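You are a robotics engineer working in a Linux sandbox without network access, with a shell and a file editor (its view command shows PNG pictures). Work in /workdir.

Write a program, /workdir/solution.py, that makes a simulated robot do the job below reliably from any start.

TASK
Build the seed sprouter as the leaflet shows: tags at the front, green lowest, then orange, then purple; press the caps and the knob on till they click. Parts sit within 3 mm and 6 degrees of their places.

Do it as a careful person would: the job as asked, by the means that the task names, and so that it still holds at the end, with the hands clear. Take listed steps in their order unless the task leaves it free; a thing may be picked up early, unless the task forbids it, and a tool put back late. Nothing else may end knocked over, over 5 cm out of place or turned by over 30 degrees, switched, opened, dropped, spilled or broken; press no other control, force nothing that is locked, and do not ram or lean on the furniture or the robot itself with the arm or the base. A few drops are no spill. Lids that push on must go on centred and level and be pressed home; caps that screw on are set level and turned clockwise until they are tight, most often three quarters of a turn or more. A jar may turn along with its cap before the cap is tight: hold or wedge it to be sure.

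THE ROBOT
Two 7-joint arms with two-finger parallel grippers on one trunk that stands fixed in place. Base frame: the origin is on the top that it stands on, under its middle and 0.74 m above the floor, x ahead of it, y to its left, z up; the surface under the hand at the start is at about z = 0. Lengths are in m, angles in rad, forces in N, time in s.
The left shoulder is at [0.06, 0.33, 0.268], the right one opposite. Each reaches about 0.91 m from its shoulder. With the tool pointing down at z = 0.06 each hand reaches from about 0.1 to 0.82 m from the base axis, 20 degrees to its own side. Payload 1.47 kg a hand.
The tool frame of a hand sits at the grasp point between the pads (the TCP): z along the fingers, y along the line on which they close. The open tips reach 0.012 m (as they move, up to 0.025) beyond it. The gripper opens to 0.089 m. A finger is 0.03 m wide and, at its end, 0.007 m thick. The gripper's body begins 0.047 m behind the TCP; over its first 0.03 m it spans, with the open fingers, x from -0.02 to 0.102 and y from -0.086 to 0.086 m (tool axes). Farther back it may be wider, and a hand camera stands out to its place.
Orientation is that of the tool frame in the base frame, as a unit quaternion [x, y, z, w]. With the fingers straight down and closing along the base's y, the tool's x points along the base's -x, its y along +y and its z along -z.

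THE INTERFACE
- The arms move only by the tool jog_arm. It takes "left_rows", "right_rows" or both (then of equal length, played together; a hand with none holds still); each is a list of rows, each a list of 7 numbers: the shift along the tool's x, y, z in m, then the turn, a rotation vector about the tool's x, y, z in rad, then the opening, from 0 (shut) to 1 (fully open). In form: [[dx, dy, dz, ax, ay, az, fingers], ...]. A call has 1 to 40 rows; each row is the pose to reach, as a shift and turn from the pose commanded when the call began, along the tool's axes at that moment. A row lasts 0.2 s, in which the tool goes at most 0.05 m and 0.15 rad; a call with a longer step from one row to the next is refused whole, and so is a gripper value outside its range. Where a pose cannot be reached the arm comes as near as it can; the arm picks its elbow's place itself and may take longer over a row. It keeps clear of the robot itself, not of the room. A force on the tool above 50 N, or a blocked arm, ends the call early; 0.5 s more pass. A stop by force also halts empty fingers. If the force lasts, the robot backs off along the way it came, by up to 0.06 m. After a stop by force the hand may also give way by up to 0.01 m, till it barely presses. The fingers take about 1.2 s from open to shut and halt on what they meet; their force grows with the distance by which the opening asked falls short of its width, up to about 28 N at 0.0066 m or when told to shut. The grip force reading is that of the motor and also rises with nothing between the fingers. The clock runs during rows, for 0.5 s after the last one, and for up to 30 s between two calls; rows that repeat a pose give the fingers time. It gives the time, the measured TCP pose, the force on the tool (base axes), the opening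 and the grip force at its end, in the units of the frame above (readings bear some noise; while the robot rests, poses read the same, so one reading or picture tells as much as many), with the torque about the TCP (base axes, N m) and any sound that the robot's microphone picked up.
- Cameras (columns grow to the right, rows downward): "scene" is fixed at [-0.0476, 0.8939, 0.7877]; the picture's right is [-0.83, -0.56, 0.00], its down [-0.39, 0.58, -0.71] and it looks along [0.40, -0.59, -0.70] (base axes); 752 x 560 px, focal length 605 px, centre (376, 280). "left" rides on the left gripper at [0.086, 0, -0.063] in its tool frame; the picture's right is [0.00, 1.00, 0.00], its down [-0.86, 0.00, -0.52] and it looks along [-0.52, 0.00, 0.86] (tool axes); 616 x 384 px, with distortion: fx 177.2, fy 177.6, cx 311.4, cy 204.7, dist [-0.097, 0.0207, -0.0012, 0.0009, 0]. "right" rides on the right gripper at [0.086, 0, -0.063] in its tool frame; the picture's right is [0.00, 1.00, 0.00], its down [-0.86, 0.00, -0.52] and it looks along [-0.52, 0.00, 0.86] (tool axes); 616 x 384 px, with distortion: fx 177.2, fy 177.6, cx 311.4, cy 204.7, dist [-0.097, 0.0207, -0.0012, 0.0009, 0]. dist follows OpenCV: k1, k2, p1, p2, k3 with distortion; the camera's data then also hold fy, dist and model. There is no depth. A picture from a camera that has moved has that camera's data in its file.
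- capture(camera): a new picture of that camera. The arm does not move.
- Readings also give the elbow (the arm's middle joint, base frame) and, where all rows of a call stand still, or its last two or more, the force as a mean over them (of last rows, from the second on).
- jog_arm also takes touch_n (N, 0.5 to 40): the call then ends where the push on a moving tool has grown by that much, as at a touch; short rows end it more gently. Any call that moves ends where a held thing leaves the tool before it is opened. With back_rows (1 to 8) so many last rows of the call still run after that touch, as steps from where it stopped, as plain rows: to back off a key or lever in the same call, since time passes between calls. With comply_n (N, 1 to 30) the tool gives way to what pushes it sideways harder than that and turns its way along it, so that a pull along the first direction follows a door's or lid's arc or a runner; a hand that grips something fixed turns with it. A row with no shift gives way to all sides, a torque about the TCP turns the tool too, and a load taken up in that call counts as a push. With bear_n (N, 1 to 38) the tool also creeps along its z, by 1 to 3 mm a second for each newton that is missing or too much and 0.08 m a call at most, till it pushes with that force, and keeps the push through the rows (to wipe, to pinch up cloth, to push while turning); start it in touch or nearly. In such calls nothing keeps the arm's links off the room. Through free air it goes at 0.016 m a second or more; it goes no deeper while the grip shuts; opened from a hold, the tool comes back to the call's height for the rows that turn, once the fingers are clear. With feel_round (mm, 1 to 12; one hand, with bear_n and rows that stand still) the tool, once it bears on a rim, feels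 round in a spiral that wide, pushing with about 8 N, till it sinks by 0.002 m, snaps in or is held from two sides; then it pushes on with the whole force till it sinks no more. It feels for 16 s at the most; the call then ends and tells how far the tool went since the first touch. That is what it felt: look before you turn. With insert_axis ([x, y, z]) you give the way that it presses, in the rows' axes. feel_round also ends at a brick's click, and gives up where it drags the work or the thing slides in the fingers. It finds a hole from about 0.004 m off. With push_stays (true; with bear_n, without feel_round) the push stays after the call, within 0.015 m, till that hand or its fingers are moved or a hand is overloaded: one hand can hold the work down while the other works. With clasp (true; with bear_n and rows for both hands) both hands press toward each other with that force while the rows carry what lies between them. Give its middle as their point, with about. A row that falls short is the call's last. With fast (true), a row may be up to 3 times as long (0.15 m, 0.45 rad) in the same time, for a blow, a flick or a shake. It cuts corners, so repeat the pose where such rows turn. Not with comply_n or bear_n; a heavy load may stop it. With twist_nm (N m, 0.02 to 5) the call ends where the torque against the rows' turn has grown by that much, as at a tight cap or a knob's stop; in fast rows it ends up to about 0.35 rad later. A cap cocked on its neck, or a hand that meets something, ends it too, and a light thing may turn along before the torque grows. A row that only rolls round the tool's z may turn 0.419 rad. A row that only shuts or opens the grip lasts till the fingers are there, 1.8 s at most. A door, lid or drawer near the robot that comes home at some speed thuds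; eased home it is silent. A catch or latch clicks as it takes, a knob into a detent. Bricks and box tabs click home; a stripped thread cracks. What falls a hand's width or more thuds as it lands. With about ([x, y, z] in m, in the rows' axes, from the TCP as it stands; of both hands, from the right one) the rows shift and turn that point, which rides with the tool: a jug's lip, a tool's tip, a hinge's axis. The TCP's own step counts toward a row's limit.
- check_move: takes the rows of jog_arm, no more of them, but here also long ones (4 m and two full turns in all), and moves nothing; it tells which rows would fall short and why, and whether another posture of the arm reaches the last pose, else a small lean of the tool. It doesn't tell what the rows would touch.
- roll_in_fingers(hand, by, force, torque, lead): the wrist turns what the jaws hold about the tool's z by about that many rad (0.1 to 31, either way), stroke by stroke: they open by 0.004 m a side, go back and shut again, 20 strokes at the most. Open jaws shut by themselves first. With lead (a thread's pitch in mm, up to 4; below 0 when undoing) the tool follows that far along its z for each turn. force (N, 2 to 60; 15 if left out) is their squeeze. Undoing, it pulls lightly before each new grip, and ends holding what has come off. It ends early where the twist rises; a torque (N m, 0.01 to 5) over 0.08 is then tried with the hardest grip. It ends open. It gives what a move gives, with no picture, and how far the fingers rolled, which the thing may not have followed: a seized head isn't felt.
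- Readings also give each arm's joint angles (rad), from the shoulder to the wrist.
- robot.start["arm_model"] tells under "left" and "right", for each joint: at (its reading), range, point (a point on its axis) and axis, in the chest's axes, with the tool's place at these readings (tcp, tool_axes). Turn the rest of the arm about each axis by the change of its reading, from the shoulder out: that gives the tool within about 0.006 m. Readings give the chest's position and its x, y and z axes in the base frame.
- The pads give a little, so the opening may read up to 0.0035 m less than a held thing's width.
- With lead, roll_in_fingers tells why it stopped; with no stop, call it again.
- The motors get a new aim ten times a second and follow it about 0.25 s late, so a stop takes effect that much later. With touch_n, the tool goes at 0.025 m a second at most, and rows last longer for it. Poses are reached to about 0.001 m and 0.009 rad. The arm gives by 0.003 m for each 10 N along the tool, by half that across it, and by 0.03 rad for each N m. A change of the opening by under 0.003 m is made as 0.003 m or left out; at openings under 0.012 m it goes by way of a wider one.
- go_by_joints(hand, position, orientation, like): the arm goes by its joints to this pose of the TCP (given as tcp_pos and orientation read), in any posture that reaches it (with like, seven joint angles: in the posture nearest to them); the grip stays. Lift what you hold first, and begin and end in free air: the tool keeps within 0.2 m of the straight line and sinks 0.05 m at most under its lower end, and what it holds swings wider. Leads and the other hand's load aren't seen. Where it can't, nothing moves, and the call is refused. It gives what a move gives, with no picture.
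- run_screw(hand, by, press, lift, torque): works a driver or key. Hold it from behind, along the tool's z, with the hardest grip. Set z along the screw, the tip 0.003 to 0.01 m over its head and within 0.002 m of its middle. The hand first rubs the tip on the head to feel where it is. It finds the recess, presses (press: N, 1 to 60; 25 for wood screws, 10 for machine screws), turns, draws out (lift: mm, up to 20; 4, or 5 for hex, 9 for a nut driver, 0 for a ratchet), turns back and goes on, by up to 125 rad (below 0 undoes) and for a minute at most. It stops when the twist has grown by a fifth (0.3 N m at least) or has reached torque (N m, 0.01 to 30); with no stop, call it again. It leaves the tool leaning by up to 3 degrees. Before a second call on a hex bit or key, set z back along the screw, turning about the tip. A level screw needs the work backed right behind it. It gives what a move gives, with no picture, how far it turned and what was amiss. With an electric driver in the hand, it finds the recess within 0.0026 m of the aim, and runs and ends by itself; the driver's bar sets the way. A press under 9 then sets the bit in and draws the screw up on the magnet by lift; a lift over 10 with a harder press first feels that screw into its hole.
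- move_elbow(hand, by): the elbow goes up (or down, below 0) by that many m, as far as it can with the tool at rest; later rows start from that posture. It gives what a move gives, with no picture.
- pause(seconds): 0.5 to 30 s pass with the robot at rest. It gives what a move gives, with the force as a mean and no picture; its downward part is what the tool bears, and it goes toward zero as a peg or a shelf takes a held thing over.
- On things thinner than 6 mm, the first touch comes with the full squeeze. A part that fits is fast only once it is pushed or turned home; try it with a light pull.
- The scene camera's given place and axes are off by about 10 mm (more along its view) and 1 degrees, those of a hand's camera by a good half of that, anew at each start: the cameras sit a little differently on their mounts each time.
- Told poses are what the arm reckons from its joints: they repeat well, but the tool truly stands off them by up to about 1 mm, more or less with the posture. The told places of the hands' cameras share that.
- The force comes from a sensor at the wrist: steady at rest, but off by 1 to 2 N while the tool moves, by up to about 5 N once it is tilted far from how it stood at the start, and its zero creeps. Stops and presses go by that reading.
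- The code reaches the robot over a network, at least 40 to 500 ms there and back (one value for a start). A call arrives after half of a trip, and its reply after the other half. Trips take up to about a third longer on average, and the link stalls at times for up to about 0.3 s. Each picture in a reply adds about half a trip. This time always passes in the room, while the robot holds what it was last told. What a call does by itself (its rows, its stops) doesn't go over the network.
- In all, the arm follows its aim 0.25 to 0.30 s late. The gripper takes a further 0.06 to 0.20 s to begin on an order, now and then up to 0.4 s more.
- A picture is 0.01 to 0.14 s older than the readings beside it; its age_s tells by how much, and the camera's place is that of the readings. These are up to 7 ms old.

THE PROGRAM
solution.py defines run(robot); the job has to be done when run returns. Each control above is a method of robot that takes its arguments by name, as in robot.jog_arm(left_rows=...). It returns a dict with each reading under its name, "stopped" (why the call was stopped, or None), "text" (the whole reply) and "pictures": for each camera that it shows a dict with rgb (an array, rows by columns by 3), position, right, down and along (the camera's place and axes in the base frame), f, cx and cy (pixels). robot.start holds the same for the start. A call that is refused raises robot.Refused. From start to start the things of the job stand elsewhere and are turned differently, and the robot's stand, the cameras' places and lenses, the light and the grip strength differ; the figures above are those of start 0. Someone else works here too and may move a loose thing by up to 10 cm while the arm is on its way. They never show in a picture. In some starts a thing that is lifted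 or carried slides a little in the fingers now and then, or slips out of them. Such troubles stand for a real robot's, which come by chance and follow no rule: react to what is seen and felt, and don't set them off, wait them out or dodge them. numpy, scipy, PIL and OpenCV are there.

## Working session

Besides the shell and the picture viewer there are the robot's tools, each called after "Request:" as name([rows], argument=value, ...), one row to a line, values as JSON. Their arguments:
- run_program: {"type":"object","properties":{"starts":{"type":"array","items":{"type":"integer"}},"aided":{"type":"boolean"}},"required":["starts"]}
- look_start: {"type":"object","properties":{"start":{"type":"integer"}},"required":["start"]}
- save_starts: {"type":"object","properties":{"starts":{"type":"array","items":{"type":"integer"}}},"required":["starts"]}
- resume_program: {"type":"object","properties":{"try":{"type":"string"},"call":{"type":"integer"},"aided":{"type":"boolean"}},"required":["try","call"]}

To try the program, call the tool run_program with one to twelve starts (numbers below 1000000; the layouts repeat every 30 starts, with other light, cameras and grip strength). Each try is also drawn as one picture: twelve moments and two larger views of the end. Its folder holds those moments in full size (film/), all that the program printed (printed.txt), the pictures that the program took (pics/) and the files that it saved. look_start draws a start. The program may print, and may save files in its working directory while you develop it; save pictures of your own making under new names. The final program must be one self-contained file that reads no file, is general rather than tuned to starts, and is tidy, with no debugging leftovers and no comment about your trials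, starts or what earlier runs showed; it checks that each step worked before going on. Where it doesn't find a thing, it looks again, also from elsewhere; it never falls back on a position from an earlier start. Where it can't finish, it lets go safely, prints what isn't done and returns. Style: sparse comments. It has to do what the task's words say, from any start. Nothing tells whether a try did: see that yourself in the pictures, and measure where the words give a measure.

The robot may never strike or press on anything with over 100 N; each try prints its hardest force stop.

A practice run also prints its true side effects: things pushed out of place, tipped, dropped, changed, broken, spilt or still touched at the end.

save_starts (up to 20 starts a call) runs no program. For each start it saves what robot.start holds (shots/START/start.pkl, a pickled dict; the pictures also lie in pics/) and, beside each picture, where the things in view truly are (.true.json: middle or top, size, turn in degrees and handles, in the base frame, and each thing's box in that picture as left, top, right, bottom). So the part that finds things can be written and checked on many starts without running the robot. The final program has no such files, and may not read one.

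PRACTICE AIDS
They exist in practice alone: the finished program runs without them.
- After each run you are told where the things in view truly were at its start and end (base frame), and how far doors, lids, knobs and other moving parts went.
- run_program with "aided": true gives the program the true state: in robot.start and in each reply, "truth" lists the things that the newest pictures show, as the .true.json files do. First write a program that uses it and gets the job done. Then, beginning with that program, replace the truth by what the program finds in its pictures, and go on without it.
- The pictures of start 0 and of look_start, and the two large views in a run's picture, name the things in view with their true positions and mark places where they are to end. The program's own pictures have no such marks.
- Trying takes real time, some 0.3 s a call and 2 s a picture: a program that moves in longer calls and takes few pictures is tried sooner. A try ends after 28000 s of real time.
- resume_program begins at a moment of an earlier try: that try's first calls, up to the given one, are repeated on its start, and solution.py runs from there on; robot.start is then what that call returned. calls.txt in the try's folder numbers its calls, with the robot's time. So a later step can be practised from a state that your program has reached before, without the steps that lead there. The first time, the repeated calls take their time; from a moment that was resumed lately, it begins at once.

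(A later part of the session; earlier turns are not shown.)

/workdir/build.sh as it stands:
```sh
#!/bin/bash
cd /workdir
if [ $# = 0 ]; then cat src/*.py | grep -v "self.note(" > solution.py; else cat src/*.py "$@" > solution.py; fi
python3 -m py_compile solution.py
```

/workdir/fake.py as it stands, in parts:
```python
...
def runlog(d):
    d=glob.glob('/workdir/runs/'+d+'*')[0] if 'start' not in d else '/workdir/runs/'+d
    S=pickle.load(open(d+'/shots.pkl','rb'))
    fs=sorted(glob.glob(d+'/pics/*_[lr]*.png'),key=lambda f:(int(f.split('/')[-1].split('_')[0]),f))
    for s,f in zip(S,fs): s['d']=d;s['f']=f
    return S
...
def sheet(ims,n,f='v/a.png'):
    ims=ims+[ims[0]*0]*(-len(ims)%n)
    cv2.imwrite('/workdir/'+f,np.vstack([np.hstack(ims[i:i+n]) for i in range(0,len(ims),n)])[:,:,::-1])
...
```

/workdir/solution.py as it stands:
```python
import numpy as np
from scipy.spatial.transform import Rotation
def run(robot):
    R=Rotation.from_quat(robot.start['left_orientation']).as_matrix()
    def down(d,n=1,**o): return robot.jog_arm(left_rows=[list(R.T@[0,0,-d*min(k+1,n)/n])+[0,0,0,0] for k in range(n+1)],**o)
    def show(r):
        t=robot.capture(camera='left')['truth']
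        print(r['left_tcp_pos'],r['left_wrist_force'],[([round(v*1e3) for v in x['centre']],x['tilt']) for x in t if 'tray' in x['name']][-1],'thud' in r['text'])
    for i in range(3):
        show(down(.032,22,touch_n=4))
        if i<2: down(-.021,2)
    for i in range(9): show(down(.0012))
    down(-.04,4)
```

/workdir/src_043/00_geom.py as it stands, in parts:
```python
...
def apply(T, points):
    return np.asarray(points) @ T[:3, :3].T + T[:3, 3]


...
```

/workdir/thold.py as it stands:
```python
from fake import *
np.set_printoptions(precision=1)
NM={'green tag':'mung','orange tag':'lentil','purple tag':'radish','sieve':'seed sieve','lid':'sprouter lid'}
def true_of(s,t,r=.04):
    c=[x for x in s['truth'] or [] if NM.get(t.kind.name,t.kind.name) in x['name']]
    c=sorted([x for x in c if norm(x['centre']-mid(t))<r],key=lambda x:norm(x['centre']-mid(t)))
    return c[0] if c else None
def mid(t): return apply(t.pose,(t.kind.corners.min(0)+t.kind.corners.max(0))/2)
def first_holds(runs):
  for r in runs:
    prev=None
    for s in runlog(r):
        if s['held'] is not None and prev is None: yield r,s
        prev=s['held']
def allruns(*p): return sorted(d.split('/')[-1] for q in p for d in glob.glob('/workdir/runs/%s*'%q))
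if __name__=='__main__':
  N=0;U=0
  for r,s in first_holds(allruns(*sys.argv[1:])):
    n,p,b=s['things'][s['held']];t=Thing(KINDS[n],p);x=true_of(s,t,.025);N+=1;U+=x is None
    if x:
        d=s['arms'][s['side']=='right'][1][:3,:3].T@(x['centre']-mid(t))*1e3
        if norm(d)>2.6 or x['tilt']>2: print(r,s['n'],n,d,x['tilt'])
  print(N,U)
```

Request:
resume_program(try="043_start175", call=400, aided=true)

```text
start 175: the program ran to its end; ended at 948 s after 27 calls; force stops 0; side effects: none; picture: runs/045_start175/film.png
truly, at the start (base frame, m): sprouter basin middle [0.471, 0.157, 0.023], turned 2.0 degrees; sprouting tray middle [0.199, 0.251, 0.021], turned -100.0 degrees; seed sieve middle [0.294, 0.009, 0.014], turned -82.0 degrees; sieve divider middle [0.417, -0.239, 0.017], turned -103.0 degrees; mung tag middle [0.514, -0.172, 0.019], turned -103.0 degrees; sprouting tray middle [0.487, 0.323, 0.021], turned -80.0 degrees; seed sieve middle [0.468, -0.025, 0.014], turned 43.0 degrees; sieve divider middle [0.456, -0.248, 0.017], turned -103.0 degrees; lentil tag middle [0.436, -0.154, 0.019], turned -103.0 degrees; seed sieve middle [0.306, -0.151, 0.014], turned -95.0 degrees; sieve divider middle [0.495, -0.257, 0.017], turned -103.0 degrees; radish tag middle [0.475, -0.163, 0.019], turned -103.0 degrees; sprouting tray middle [0.204, 0.431, 0.021], turned -112.0 degrees; sprouter lid middle [0.522, 0.492, 0.013], turned -28.0 degrees; siphon cap middle [0.345, 0.194, 0.008], turned -11.0 degrees; siphon cap middle [0.304, 0.122, 0.008], turned -79.0 degrees
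truly, at the end (base frame, m): sprouter basin middle [0.471, 0.157, 0.023], turned 2.0 degrees; sprouting tray middle [0.472, 0.145, 0.095], turned 2.0 degrees; seed sieve middle [0.471, 0.157, 0.092], turned 2.0 degrees; mung tag middle [0.474, 0.079, 0.064], turned -178.0 degrees; sprouting tray middle [0.472, 0.145, 0.06], turned 2.0 degrees; seed sieve middle [0.472, 0.157, 0.057], turned 2.0 degrees; sieve divider middle [0.471, 0.157, 0.095], turned 2.0 degrees; lentil tag middle [0.474, 0.079, 0.099], turned -178.0 degrees; seed sieve middle [0.306, -0.151, 0.014], turned -95.0 degrees; sieve divider middle [0.495, -0.257, 0.017], turned -103.0 degrees; radish tag middle [0.475, -0.163, 0.019], turned -103.0 degrees; sprouting tray middle [0.471, 0.145, 0.13], turned 2.0 degrees; sprouter lid middle [0.522, 0.492, 0.013], turned -28.0 degrees; siphon cap middle [0.2, -0.075, 0.012], turned -29.0 degrees; siphon cap middle [0.496, 0.184, 0.091], turned -100.0 degrees; lid knob middle [0.157, 0.09, 0.012], turned -31.0 degrees
[0.4145, 0.1581, 0.1788] [0.1, 0.1, 1.6] ([471, 145, 130], 0) False
[0.4144, 0.1583, 0.1791] [0.2, -0.3, 1.4] ([471, 144, 130], 0) False
[0.4143, 0.1581, 0.1789] [0.0, -0.4, 1.8] ([471, 144, 130], 0) False
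[0.4145, 0.1581, 0.1788] [0.4, -0.5, 3.2] ([471, 144, 130], 0) False
[0.4145, 0.1581, 0.1787] [0.8, 0.3, 5.1] ([471, 144, 130], 0) False
[0.4146, 0.1581, 0.1786] [-2.2, -0.2, 8.1] ([471, 144, 130], 0) False
[0.4147, 0.158, 0.1785] [-1.0, 0.3, 9.3] ([471, 144, 130], 0) False
[0.4147, 0.158, 0.1785] [-2.4, 0.7, 11.7] ([472, 144, 130], 0) False
[0.4148, 0.1579, 0.1784] [-3.7, 0.7, 13.7] ([472, 144, 130], 0) False
[0.4149, 0.1579, 0.1782] [-5.6, 1.1, 18.1] ([472, 144, 130], 0) False
[0.4151, 0.1579, 0.1781] [-5.7, -0.5, 19.9] ([472, 144, 130], 0) False
[0.4152, 0.1579, 0.1781] [-6.7, -0.5, 21.8] ([472, 144, 130], 0) False
```

```bash
cd /workdir && ./build.sh dev_log.py; cat > t170.py <<'EOF'
from thold import *
ims=[]
for r,ns in (('043_start170',(465,477,479,481,503,515,517,519)),('043_start174',range(440,462))):
  S=runlog(r)
  for s in S:
    if s['n'] in ns:
        T=s['arms'][s['side']=='right'][1]
        print(r,s['n'],s['side'],[((apply(inv(T),x['centre'])*1e3).round(),x['centre'],x['tilt']) for x in s['truth'] if 'cap' in x['name']])
        im=cv2.imread(s['f'])[:,:,::-1].copy();im=np.uint8(255*(im/255)**.6);cv2.putText(im,str(s['n']),(2,14),0,.5,(0,0,255),1);ims.append(im)
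sheet(ims[:6],3)
EOF
python3 t170.py; awk -F'[# ]' '$2>=440 && $2<=458' runs/043_start174/log.txt | cut -c1-220; grep -l "shifted in the fingers" runs/*/printed.txt; grep -h "touch_n': 2}" runs/0[234]*/log.txt | grep -o " w 0.0[0-9]*" | sort | uniq -c
```

```text
043_start170 465 left [(array([-205.,   17.,   17.]), [0.384, -0.083, 0.056], 0), (array([-1.,  1., 65.]), [0.475, 0.1, 0.007], 88)]
043_start170 477 left [(array([ 115., -210.,   39.]), [0.384, -0.083, 0.056], 0), (array([-12., -38., -21.]), [0.408, 0.129, 0.116], 2)]
043_start170 479 left [(array([  84., -210.,   38.]), [0.384, -0.083, 0.056], 0), (array([-12., -37., -21.]), [0.381, 0.114, 0.115], 2)]
043_start170 481 left [(array([  40., -210.,  272.]), [0.384, -0.083, 0.056], 0), (array([-12., -38., -21.]), [0.343, 0.092, 0.348], 2)]
043_start170 503 left [(array([-216., -450.,  271.]), [0.384, -0.083, 0.056], 0), (array([-12., -38., -21.]), [0.674, 0.274, 0.348], 2)]
043_start170 515 left [(array([380., 114.,  58.]), [0.384, -0.083, 0.056], 0), (array([-12., -38., -21.]), [0.536, 0.309, 0.135], 1)]
043_start170 517 left [(array([-130.,  400.,   56.]), [0.384, -0.083, 0.056], 0), (array([-99.,  19., 106.]), [0.417, 0.298, 0.007], 90)]
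043_start170 519 left [(array([-415., -116.,   58.]), [0.384, -0.083, 0.056], 0), (array([-34., -81., 108.]), [0.417, 0.298, 0.007], 90)]
043_start174 442 right [(array([-432.,  240.,   43.]), [0.387, 0.198, 0.056], 0), (array([60., -0., 88.]), [0.351, -0.349, 0.012], 0)]
043_start174 444 right [(array([-494.,  238.,   26.]), [0.387, 0.198, 0.056], 0), (array([-1., -1., 68.]), [0.351, -0.349, 0.012], 0)]
#440 t1122 plan (1.0s)
#440 t1122 plan cap right 0.384 True [0.39 0.2  0.11]
#442 t1129 rate cap 0.915 [ 350.59 -349.74   12.  ] (0.0s)
#442 t1129 mouth 1.129 False 0.161
#442 t1129 seen 0.641 0.0
#444 t1131 refine cap 0.846 [-0.22 -0.61  8.33]
#446 t1135     jog_arm right {'touch_n': 6} pos [ 350.1 -350.4   35.4] F [-0.8, -0.2, 0.1] w 0.026 
#452 t1161 TROUBLE the cap has shifted in the fingers
#456 t1177     jog_arm right {'touch_n': 2} pos [199.8  -0.7  27. ] F [-1.0, -0.5, -0.5] w 0.011 
#456 t1177 down -8.5
runs/039_start163/printed.txt
runs/043_start174/printed.txt
      8  w 0.0
     64  w 0.003
      2  w 0.01
      5  w 0.011
      1  w 0.012
     18  w 0.014
    469  w 0.015
      2  w 0.023
     42  w 0.024
      1  w 0.025
      4  w 0.026
      8  w 0.034
      6  w 0.035
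      1  w 0.036
      1  w 0.038
      2  w 0.039
      1  w 0.046
      5  w 0.047
      2  w 0.048
```

View /workdir/v/a.png

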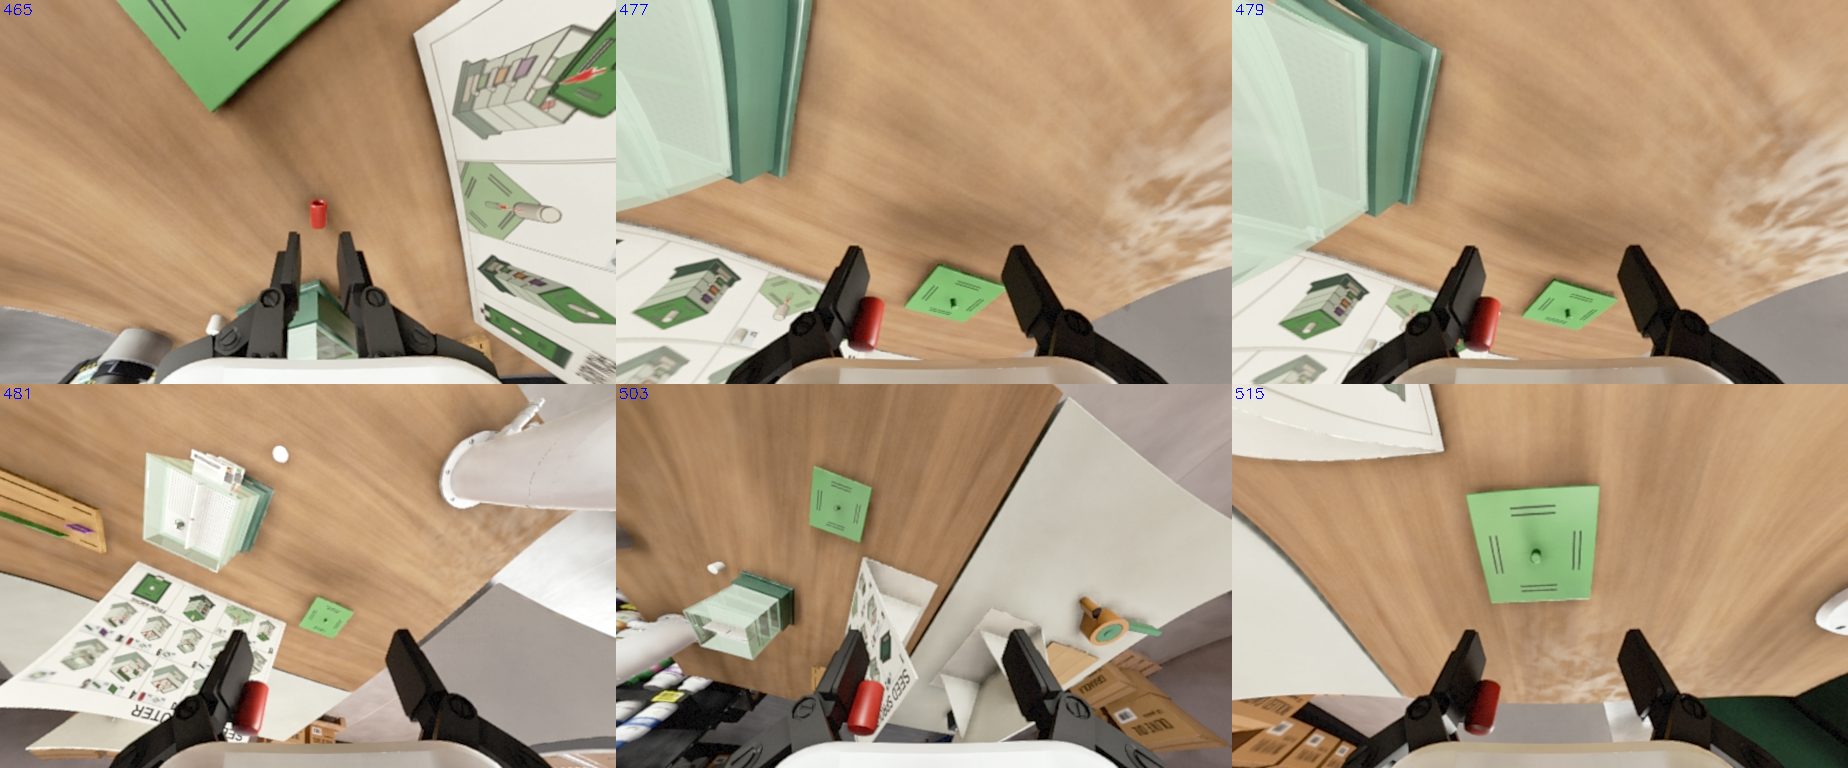

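```bash
cd /workdir && grep -B3 -A3 "touch_n': 2}.* w 0.01[012] \|touch_n': 2}.* w 0.01 " runs/0[234]*/log.txt | cut -c6-200 | grep -v "rate\|seen\|^$" | head -60
```

```text
021_start11/log.txt-#504 t1190 refine lid 0.974 [-0.3  -0.19 -2.01]
021_start11/log.txt-#506 t1194     jog_arm left {'touch_n': 6} pos [495.1 250.1  56.4] F [0.4, -0.3, -0.1] w 0.028 
021_start11/log.txt:#513 t1215     jog_arm left {'touch_n': 2} pos [550.2 575.1  36.6] F [0.5, -0.5, -0.2] w 0.01 stopped in row 20 (left hand): TOUCH
021_start11/log.txt-#513 t1215 down -0.209
021_start11/log.txt-#517 t1221 OK [550. 575.  13.] tilt 0 err [-0.  0. -0.] true tilt 0
032_start45/log.txt-#50 t136 refine cap 0.4 [0.47 0.   0.  ]
032_start45/log.txt-#52 t141     jog_arm left {'touch_n': 6} pos [ 289.3 -314.7   27.3] F [0.0, 0.2, -0.1] w 0.026 
032_start45/log.txt:#58 t155     jog_arm left {'touch_n': 2} pos [425.3 249.6  24. ] F [-0.2, 0.0, 0.4] w 0.012 stopped in row 21 (left hand): TOUCH
032_start45/log.txt-#58 t155 down -3.4
032_start45/log.txt-#62 t160 mouth 1.03 False 0.127
032_start47/log.txt-#108 t281 refine cap 0.9 [-0.18  0.   -0.  ]
032_start47/log.txt-#110 t285     jog_arm right {'touch_n': 6} pos [ 308.9 -184.2   27.4] F [-0.2, 0.8, 0.0] w 0.025 
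032_start47/log.txt:#116 t303     jog_arm right {'touch_n': 2} pos [300.4  49.8  23.7] F [-0.2, 0.8, 0.5] w 0.011 stopped in row 22 (right hand): TOUCH
032_start47/log.txt-#116 t303 down -3.701
032_start47/log.txt-#611 t1370     jog_arm right {'touch_n': 3.5} pos [ 430.8 -252.9  189.6] F [0.2, 0.2, 0.6] w 0.01 stopped in row 8 (right hand): TOUCH
032_start47/log.txt-#611 t1370 short 8.26 [-1.58  1.23] [-2.   1.2]
032_start47/log.txt-#612 t1372 TROUBLE the lid does not go in
032_start47/log.txt:#616 t1387     jog_arm right {'touch_n': 2} pos [224.7   0.5  42.6] F [0.4, 0.5, 0.3] w 0.01 stopped in row 15 (right hand): TOUCH
032_start47/log.txt-#616 t1387 down 5.261
032_start47/log.txt-#618 t1390 plan (0.5s)
032_start47/log.txt-#618 t1390 plan lid right 0.302 True [ 0.43 -0.25  0.14]
032_start81/log.txt-#379 t839 refine cap 0.931 [ 0.  0. -0.]
032_start81/log.txt-#381 t843     jog_arm right {'touch_n': 6} pos [ 388.  -217.    27.6] F [0.4, 0.5, 0.5] w 0.026 
032_start81/log.txt:#387 t860     jog_arm right {'touch_n': 2} pos [450.2 -24.8  23.8] F [0.3, 0.3, 0.6] w 0.011 stopped in row 22 (right hand): TOUCH
032_start81/log.txt-#387 t860 down -3.601
032_start81/log.txt-#390 t872     jog_arm right {} pos [434.3 -26.4 140.7] F [0.3, 0.2, -0.3] w 0.088 heard: thud
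037_start139/log.txt-#95 t262 refine cap 0.929 [0.81 0.   0.  ]
037_start139/log.txt-#97 t266     jog_arm left {'touch_n': 6} pos [544.  331.6  26.4] F [-0.4, -0.8, -0.4] w 0.025 
037_start139/log.txt:#103 t282     jog_arm left {'touch_n': 2} pos [541.7 315.5  28.6] F [-0.7, -0.5, -0.1] w 0.011 stopped in row 22 (left hand): TOUCH
037_start139/log.txt-#103 t282 down -4.245
037_start139/log.txt-#107 t290 mouth 0.411 True 0.175
043_start170/log.txt-#470 t1189     jog_arm left {} pos [474.7 102.1  87.4] F [0.0, -0.7, 0.1] w 0.015 stops so far: 1, the hardest at 50 N
043_start170/log.txt-#471 t1197     jog_arm left {} pos [324.8 124.7  71.1] F [-0.3, -0.7, 0.0] w 0.011 stops so far: 1, the hardest at 50 N
043_start170/log.txt-#472 t1198     jog_arm left {} pos [325.2 124.2  51.8] F [0.0, -0.7, 0.2] w 0.011 stops so far: 1, the hardest at 50 N
043_start170/log.txt:#473 t1203     jog_arm left {'touch_n': 2} pos [324.8 124.6  23.9] F [0.1, -0.7, 0.3] w 0.011 stops so far: 1, the hardest at 50 N / stopped in row 20 (left hand): TOUCH
043_start170/log.txt-#473 t1203 down -3.001
043_start170/log.txt-#474 t1204     jog_arm left {} pos [325.3 124.2  25.1] F [-0.2, 0.2, 4.5] w 0.018 stops so far: 1, the hardest at 50 N
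043_start170/log.txt-#475 t1206     jog_arm left {} pos [324.2 125.   56.5] F [0.0, -0.7, 0.0] w 0.018 stops so far: 1, the hardest at 50 N / stopped in row 4 (left hand): the held thing left the
043_start174/log.txt-#444 t1131 refine cap 0.846 [-0.22 -0.61  8.33]
043_start174/log.txt-#446 t1135     jog_arm right {'touch_n': 6} pos [ 350.1 -350.4   35.4] F [-0.8, -0.2, 0.1] w 0.026 
043_start174/log.txt-#452 t1161 TROUBLE the cap has shifted in the fingers
043_start174/log.txt:#456 t1177     jog_arm right {'touch_n': 2} pos [199.8  -0.7  27. ] F [-1.0, -0.5, -0.5] w 0.011 
043_start174/log.txt-#456 t1177 down -8.5
043_start174/log.txt-#459 t1183     jog_arm right {} pos [199.7  -0.5  97.1] F [-1.0, -0.1, -0.9] w 0.089 heard: thud
043_start174/log.txt-#459 t1183 plan (0.7s)
```

```bash
cd /workdir && cat > solution.py <<'EOF'
import numpy as np
from scipy.spatial.transform import Rotation
def run(robot):
    R=Rotation.from_quat(robot.start['left_orientation']).as_matrix()
    print(R.round(2))
    def show(tag,r):
        t=robot.capture(camera='left')['truth']
        print(tag,r['stopped'],r['left_gripper_width'],[((R.T@(np.array(x['centre'])-r['left_tcp_pos'])*1e3).round().tolist(),x['centre'][2],x['tilt']) for x in t if 'cap' in x['name'] and x['centre'][1]>0],'thud' in r['text'])
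    show('start',robot.start)
    show('open',robot.jog_arm(left_rows=[[0]*6+[1]]))
    for ax in (1,0,2):
        for amp in (.008,.016):
            rows=[list(np.eye(6)[ax]*amp*s)+[1] for s in ((1,-1)*3+(0,) if ax<2 else (-2,0)*3)]
            show('shake %d %g'%(ax,amp),robot.jog_arm(left_rows=rows,fast=True))
    show('shut',robot.jog_arm(left_rows=[[0]*6+[0]]))
    show('open',robot.jog_arm(left_rows=[[0]*6+[1]]))
EOF
```

```text
(no output)
```

Request:
resume_program(try="043_start170", call=475, aided=true)

```text
start 170: the program ran to its end; ended at 1230 s after 19 calls; force stops 1, the hardest at 50 N; side effects: none; picture: runs/046_start170/film.png
truly, at the start (base frame, m): sprouter basin middle [0.41, -0.05, 0.023], turned -90.0 degrees; sprouting tray middle [0.236, 0.116, 0.021], turned -109.0 degrees; seed sieve middle [0.162, -0.186, 0.014], turned -61.0 degrees; sieve divider middle [0.52, -0.438, 0.017], turned -88.0 degrees; mung tag middle [0.596, -0.348, 0.019], turned -88.0 degrees; sprouting tray middle [0.489, 0.121, 0.021], turned -89.0 degrees; seed sieve middle [0.506, -0.197, 0.014], turned -93.0 degrees; sieve divider middle [0.559, -0.436, 0.017], turned -88.0 degrees; lentil tag middle [0.516, -0.351, 0.019], turned -88.0 degrees; seed sieve middle [0.312, -0.311, 0.014], turned -75.0 degrees; sieve divider middle [0.599, -0.435, 0.017], turned -88.0 degrees; radish tag middle [0.556, -0.349, 0.019], turned -88.0 degrees; sprouting tray middle [0.347, 0.337, 0.021], turned -20.0 degrees; sprouter lid middle [0.511, 0.27, 0.013], turned 93.0 degrees; siphon cap middle [0.284, -0.034, 0.008], turned 117.0 degrees; siphon cap middle [0.331, -0.155, 0.008], turned -142.0 degrees
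truly, at the end (base frame, m): sprouter basin middle [0.357, -0.057, 0.023], turned -89.0 degrees; sprouting tray middle [0.345, -0.059, 0.095], turned -89.0 degrees; seed sieve middle [0.358, -0.059, 0.092], turned -89.0 degrees; sieve divider middle [0.358, -0.058, 0.06], turned -89.0 degrees; mung tag middle [0.278, -0.059, 0.064], turned 91.0 degrees; sprouting tray middle [0.345, -0.058, 0.06], turned -89.0 degrees; seed sieve middle [0.358, -0.058, 0.057], turned -89.0 degrees; sieve divider middle [0.358, -0.059, 0.095], turned -88.0 degrees; lentil tag middle [0.28, -0.06, 0.099], turned -89.0 degrees; seed sieve middle [0.357, -0.059, 0.127], turned -89.0 degrees; sieve divider middle [0.599, -0.435, 0.017], turned -88.0 degrees; radish tag middle [0.556, -0.349, 0.019], turned -88.0 degrees; sprouting tray middle [0.345, -0.059, 0.13], turned -89.0 degrees; sprouter lid middle [0.511, 0.27, 0.013], turned 93.0 degrees; siphon cap middle [0.384, -0.083, 0.056], turned -165.0 degrees; siphon cap middle [0.372, 0.098, 0.007], turned -95.0 degrees
[[-0.86 -0.5   0.  ]
 [-0.5   0.86  0.  ]
 [-0.    0.   -1.  ]]
start stopped in row 4 (left hand): the held thing left the tool; the commanded pose is now the measured one 0.0184 [([-11.0, -3.0, -8.0], 0.065, 2)] False
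open None 0.0888 [([-11.0, -37.0, -22.0], 0.078, 2)] False
shake 1 0.008 None 0.0888 [([-11.0, -38.0, -21.0], 0.078, 2)] False
shake 1 0.016 None 0.0888 [([-11.0, -38.0, -21.0], 0.078, 2)] False
shake 0 0.008 None 0.0888 [([-11.0, -38.0, -21.0], 0.078, 2)] False
shake 0 0.016 None 0.0888 [([-27.0, -47.0, 50.0], 0.007, 89)] False
shake 2 0.008 None 0.0888 [([-27.0, -47.0, 50.0], 0.007, 88)] False
shake 2 0.016 None 0.0888 [([-27.0, -47.0, 50.0], 0.007, 88)] False
shut None 0.0 [([-27.0, -48.0, 49.0], 0.007, 88)] False
open None 0.0888 [([-28.0, -48.0, 50.0], 0.007, 88)] False
```

```bash
cd /workdir && ./build.sh dev_log.py; grep "jog_arm.*left the tool" runs/0[234]*/log.txt | sed -E 's/runs\///;s/\/log.txt//;s/ t[0-9]+ .* w ([0-9.]+).*/ \1/' | awk '$2>0.0005{print} $2<=0.0005{n++} END{print n,"shut"}'; cat runs/039_start163/printed.txt; grep -c . runs/039_start163/calls.txt; ls runs/040_start163 runs/041_start163; head -c 900 runs/041_start163/log.txt
```

```text
043_start170:#475 0.018
64 shut
Setback: the cap left the fingers.
Setback: the orange tag left the fingers.
Setback: the cap has shifted in the fingers.
Setback: the divider does not go in.
The sprouter is built.
768
runs/040_start163:
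calls.txt
film
film.png
printed.txt
solution.py

runs/041_start163:
calls.txt
film
film.png
printed.txt
solution.pyhead: cannot open 'runs/041_start163/log.txt' for reading: No such file or directory
```

```bash
cd /workdir && head -c 1200 runs/040_start163/printed.txt; echo; head -c 1500 runs/041_start163/printed.txt; head -3 runs/041_start163/calls.txt runs/040_start163/calls.txt; tail -2 runs/041_start163/calls.txt; cat runs/041_start163/solution.py | head -30
```

```text
clock: 1268.0
left_tcp_pos: [0.4405, 0.3295, 0.3402]
left_orientation: [0.881, -0.473, -0.002, -0.001]
left_wrist_force: [0.2, 0.2, 0.2]
left_ft_torque: [0.0, -0.01, 0.0]
left_gripper_width: 0.089
left_grip_force: 0.0
left_joint angles: [0.344, -0.346, -0.281, 2.051, -0.098, 1.428, -0.892]
left_elbow: [0.016, 0.361, 0.5609]
right_tcp_pos: [0.2353, -0.6938, 0.2567]
right_orientation: [-0.652, 0.758, -0.004, 0.0]
right_wrist_force: [2.1, 0.8, 0.1]
right_ft_torque: [-0.09, 0.29, 0.02]
right_gripper_width: 0.089
right_grip_force: 0.0
right_joint angles: [-0.234, -0.358, -0.791, 2.206, -0.271, 1.197, 0.829]
right_elbow: [-0.0151, -0.3509, 0.555]
right joints allow a turn about the tool's z of: [2.269, -4.538]
chest position: [-0.0001, 0.0, 0.2683]
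chest axes: [[1.0, -0.0001, 0.0], [0.0001, 1.0, 0.0], [0.0, 0.0, 1.0]]
heard: thud

clock: 1272.3
left_tcp_pos: [0.4407, 0.3292, 0.3403]
left_orientation: [0.88, -0.474, -0.002, -0.001]
left_wrist_force: [0.4, 0.4, 0.3]
left_ft_torque: [-0.03, 0.01, 0.0]
left_gripper_width: 0.089
left_grip_force: 0.0
left_joint angles: [0.344, -0.346, -0.281, 2.051, -0.098, 1.428, -0.894]
left_elbow: [0.016, 0.361, 0.5609]
right_tcp_pos: [-0.1033, -0.6954, 0.2207]
right_orientation: [-0.192, 0.981, -0.01, 0.005]
right_wrist_force: [6.1, -2.4, -2.4]
right_ft_torque: [-0.08, 0.22, 0.24]
right_gripper_width: 0.089
right_grip_force: 0.8
right_joint angles: [-0.806, -0.51, -1.058, 2.285, -0.463, 1.154, 1.145]
right_elbow: [-0.0571, -0.2749, 0.536]
right joints allow a turn about the tool's z of: [2.094, -4.712]
chest position: [-0.0002, 0.0001, 0.2683]
chest axes: [[1.0, -0.0009, 0.0], [0.0009, 1.0, 0.0001], [0.0, -0.0001, 1.0]]
stops so far: 1, the hardest at 80 N
stopped in row 19 (right hand): the force on the tool passed its limit at 80 N (the readings are from after the stop); the commanded pose is now the measured one
==> runs/041_start163/calls.txt <==
1 1.6 s jog_arm
2 3.0 s jog_arm
3 5.5 s jog_arm

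==> runs/040_start163/calls.txt <==
1 1.6 s jog_arm
2 3.0 s jog_arm
3 5.5 s jog_arm
567 1268.0 s jog_arm
568 1272.3 s jog_arm
def run(robot):
    print(robot.start["text"])
```

```bash
cd /workdir && sed -n 520,568p runs/039_start163/calls.txt | awk '{printf "%s:%s:%s ",$1,$2,substr($4,1,1)}'; cat dev_resume.py; cat > solution.py <<'EOF'
import numpy as np
from scipy.spatial.transform import Rotation
def run(robot):
    s=min(('left','right'),key=lambda s:robot.start[s+'_tcp_pos'][2])
    R=Rotation.from_quat(robot.start[s+'_orientation']).as_matrix()
    print(s,R[2].round(2),robot.start[s+'_tcp_pos'])
    jog=lambda rows,**o:robot.jog_arm(**{s+'_rows':rows},**o)
    def show(tag,r):
        t=robot.capture(camera=s)['truth']
        print(tag,r['stopped'] and r['stopped'][:60],r[s+'_gripper_width'],[((R.T@(np.array(x['centre'])-r[s+'_tcp_pos'])*1e3).round().tolist(),x['centre'][2],x['tilt']) for x in t if 'cap' in x['name'] and np.linalg.norm(np.array(x['centre'])-r[s+'_tcp_pos'])<.15],'thud' in r['text'])
    show('start',robot.start)
    show('up',jog([list(R.T@[0,0,.015*k])+[0,0,0,0] for k in (1,2)]))
    show('open',jog([[0]*6+[1]]))
    for i in range(3):
        show('shake',jog([[.02*k,0,0,0,0,0,1] for k in (1,-1)*2+(0,)],fast=True))
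EOF
```

```text
520:1147.6:j 521:1147.7:c 522:1149.0:j 523:1151.8:j 524:1153.3:j 525:1154.6:j 526:1156.2:j 527:1160.9:j 528:1161.1:c 529:1162.4:j 530:1170.7:j 531:1172.1:j 532:1174.0:j 533:1174.1:c 534:1175.7:j 535:1176.5:j 536:1180.8:j 537:1182.5:j 538:1191.5:j 539:1193.7:g 540:1193.8:c 541:1196.0:j 542:1196.2:c 543:1197.4:j 544:1200.3:j 545:1201.8:j 546:1203.0:j 547:1204.5:j 548:1207.8:j 549:1214.7:j 550:1216.3:j 551:1221.8:j 552:1222.6:j 553:1227.9:j 554:1229.3:j 555:1231.2:j 556:1236.7:j 557:1245.0:j 558:1245.1:c 559:1246.8:j 560:1247.0:c 561:1249.7:j 562:1249.9:c 563:1254.3:j 564:1256.7:j 565:1258.2:g 566:1258.3:c 567:1268.0:j 568:1272.3:j 
import glob
RES=eval(open('/workdir/resume.txt').read())
def restore(robot):
    d=glob.glob('/workdir/runs/'+RES['run']+'*')[0];S=pickle.load(open(d+'/shots.pkl','rb'))
    s=[x for x in S if x['n']>=RES['shot']][0]
    st=pickle.load(open('/workdir/shots/%d/start.pkl'%(int(d.split('start')[-1])%30),'rb'))
    st.update({k:v for k,v in robot.start.items()});robot.start=st
    STATE['n']=RES['call']
    W=Builder(robot);K={k.name:k for k in KIT+TAGS+[DIVIDER]}
    for a,m in zip(W.arms,s['mounts']): a.mount=m
    W.things=[Thing(K[n],p) for n,p,b in s['things']]
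    for t,(n,p,b) in zip(W.things,s['things']):
        if n=='cap': t.pose=y_down(CAP,p)
        if b!=n: t.base=next(x for x in W.things if x.kind.name==b)
    arm=W.arms[s['side']=='right'];W.table=s['table']
    if s['held'] is not None: arm.held=W.things[s['held']];arm.hold=arm.first_hold=inv(s['arms'][s['side']=='right'][1])@arm.held.pose;arm.opening=0
    return W,arm
def _run(robot):
    W,arm=restore(robot)
    todo=list(steps())[len(W.group(W.basin))-1:][:RES.get('steps',99)]
    if 'code' in RES: exec(open(RES['code']).read(),{**globals(),**locals()});return
    if arm.held:
        kind,seat=todo.pop(0)
        goal=min(alike(kind,W.basin.pose@seat),key=lambda T:gap(T,arm.held.pose)[1])
        W.insert(arm,inv(W.basin.pose)@goal)
    for kind,seat in todo: W.fetch(kind,seat)
```

Request:
resume_program(try="043_start170", call=473, aided=true)

```text
start 170: the program ran to its end; ended at 1215 s after 11 calls; force stops 1, the hardest at 50 N; side effects: none; picture: runs/047_start170/film.png
truly, at the start (base frame, m): sprouter basin middle [0.41, -0.05, 0.023], turned -90.0 degrees; sprouting tray middle [0.236, 0.116, 0.021], turned -109.0 degrees; seed sieve middle [0.162, -0.186, 0.014], turned -61.0 degrees; sieve divider middle [0.52, -0.438, 0.017], turned -88.0 degrees; mung tag middle [0.596, -0.348, 0.019], turned -88.0 degrees; sprouting tray middle [0.489, 0.121, 0.021], turned -89.0 degrees; seed sieve middle [0.506, -0.197, 0.014], turned -93.0 degrees; sieve divider middle [0.559, -0.436, 0.017], turned -88.0 degrees; lentil tag middle [0.516, -0.351, 0.019], turned -88.0 degrees; seed sieve middle [0.312, -0.311, 0.014], turned -75.0 degrees; sieve divider middle [0.599, -0.435, 0.017], turned -88.0 degrees; radish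 tag middle [0.556, -0.349, 0.019], turned -88.0 degrees; sprouting tray middle [0.347, 0.337, 0.021], turned -20.0 degrees; sprouter lid middle [0.511, 0.27, 0.013], turned 93.0 degrees; siphon cap middle [0.284, -0.034, 0.008], turned 117.0 degrees; siphon cap middle [0.331, -0.155, 0.008], turned -142.0 degrees
truly, at the end (base frame, m): sprouter basin middle [0.357, -0.057, 0.023], turned -89.0 degrees; sprouting tray middle [0.345, -0.059, 0.095], turned -89.0 degrees; seed sieve middle [0.358, -0.059, 0.092], turned -89.0 degrees; sieve divider middle [0.358, -0.058, 0.06], turned -89.0 degrees; mung tag middle [0.278, -0.059, 0.064], turned 91.0 degrees; sprouting tray middle [0.345, -0.058, 0.06], turned -89.0 degrees; seed sieve middle [0.358, -0.058, 0.057], turned -89.0 degrees; sieve divider middle [0.358, -0.059, 0.095], turned -88.0 degrees; lentil tag middle [0.28, -0.06, 0.099], turned -89.0 degrees; seed sieve middle [0.357, -0.059, 0.127], turned -89.0 degrees; sieve divider middle [0.599, -0.435, 0.017], turned -88.0 degrees; radish tag middle [0.556, -0.349, 0.019], turned -88.0 degrees; sprouting tray middle [0.345, -0.059, 0.13], turned -89.0 degrees; sprouter lid middle [0.511, 0.27, 0.013], turned 93.0 degrees; siphon cap middle [0.384, -0.083, 0.056], turned -165.0 degrees; siphon cap middle [0.334, 0.113, 0.007], turned -179.0 degrees
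left [-0.  0. -1.] [0.3247, 0.1246, 0.0241]
start stopped in row 20 (left hand): the force on the tool changed 0.0108 [([-10.0, 1.0, -29.0], 0.053, 5)] False
up None 0.0108 [([-11.0, 1.0, -28.0], 0.082, 5)] False
open None 0.0888 [([-2.0, -14.0, 47.0], 0.007, 90)] False
shake None 0.0888 [([-2.0, -15.0, 47.0], 0.007, 90)] False
shake None 0.0888 [([-2.0, -15.0, 46.0], 0.007, 90)] False
shake None 0.0888 [([-2.0, -15.0, 47.0], 0.007, 90)] False
```

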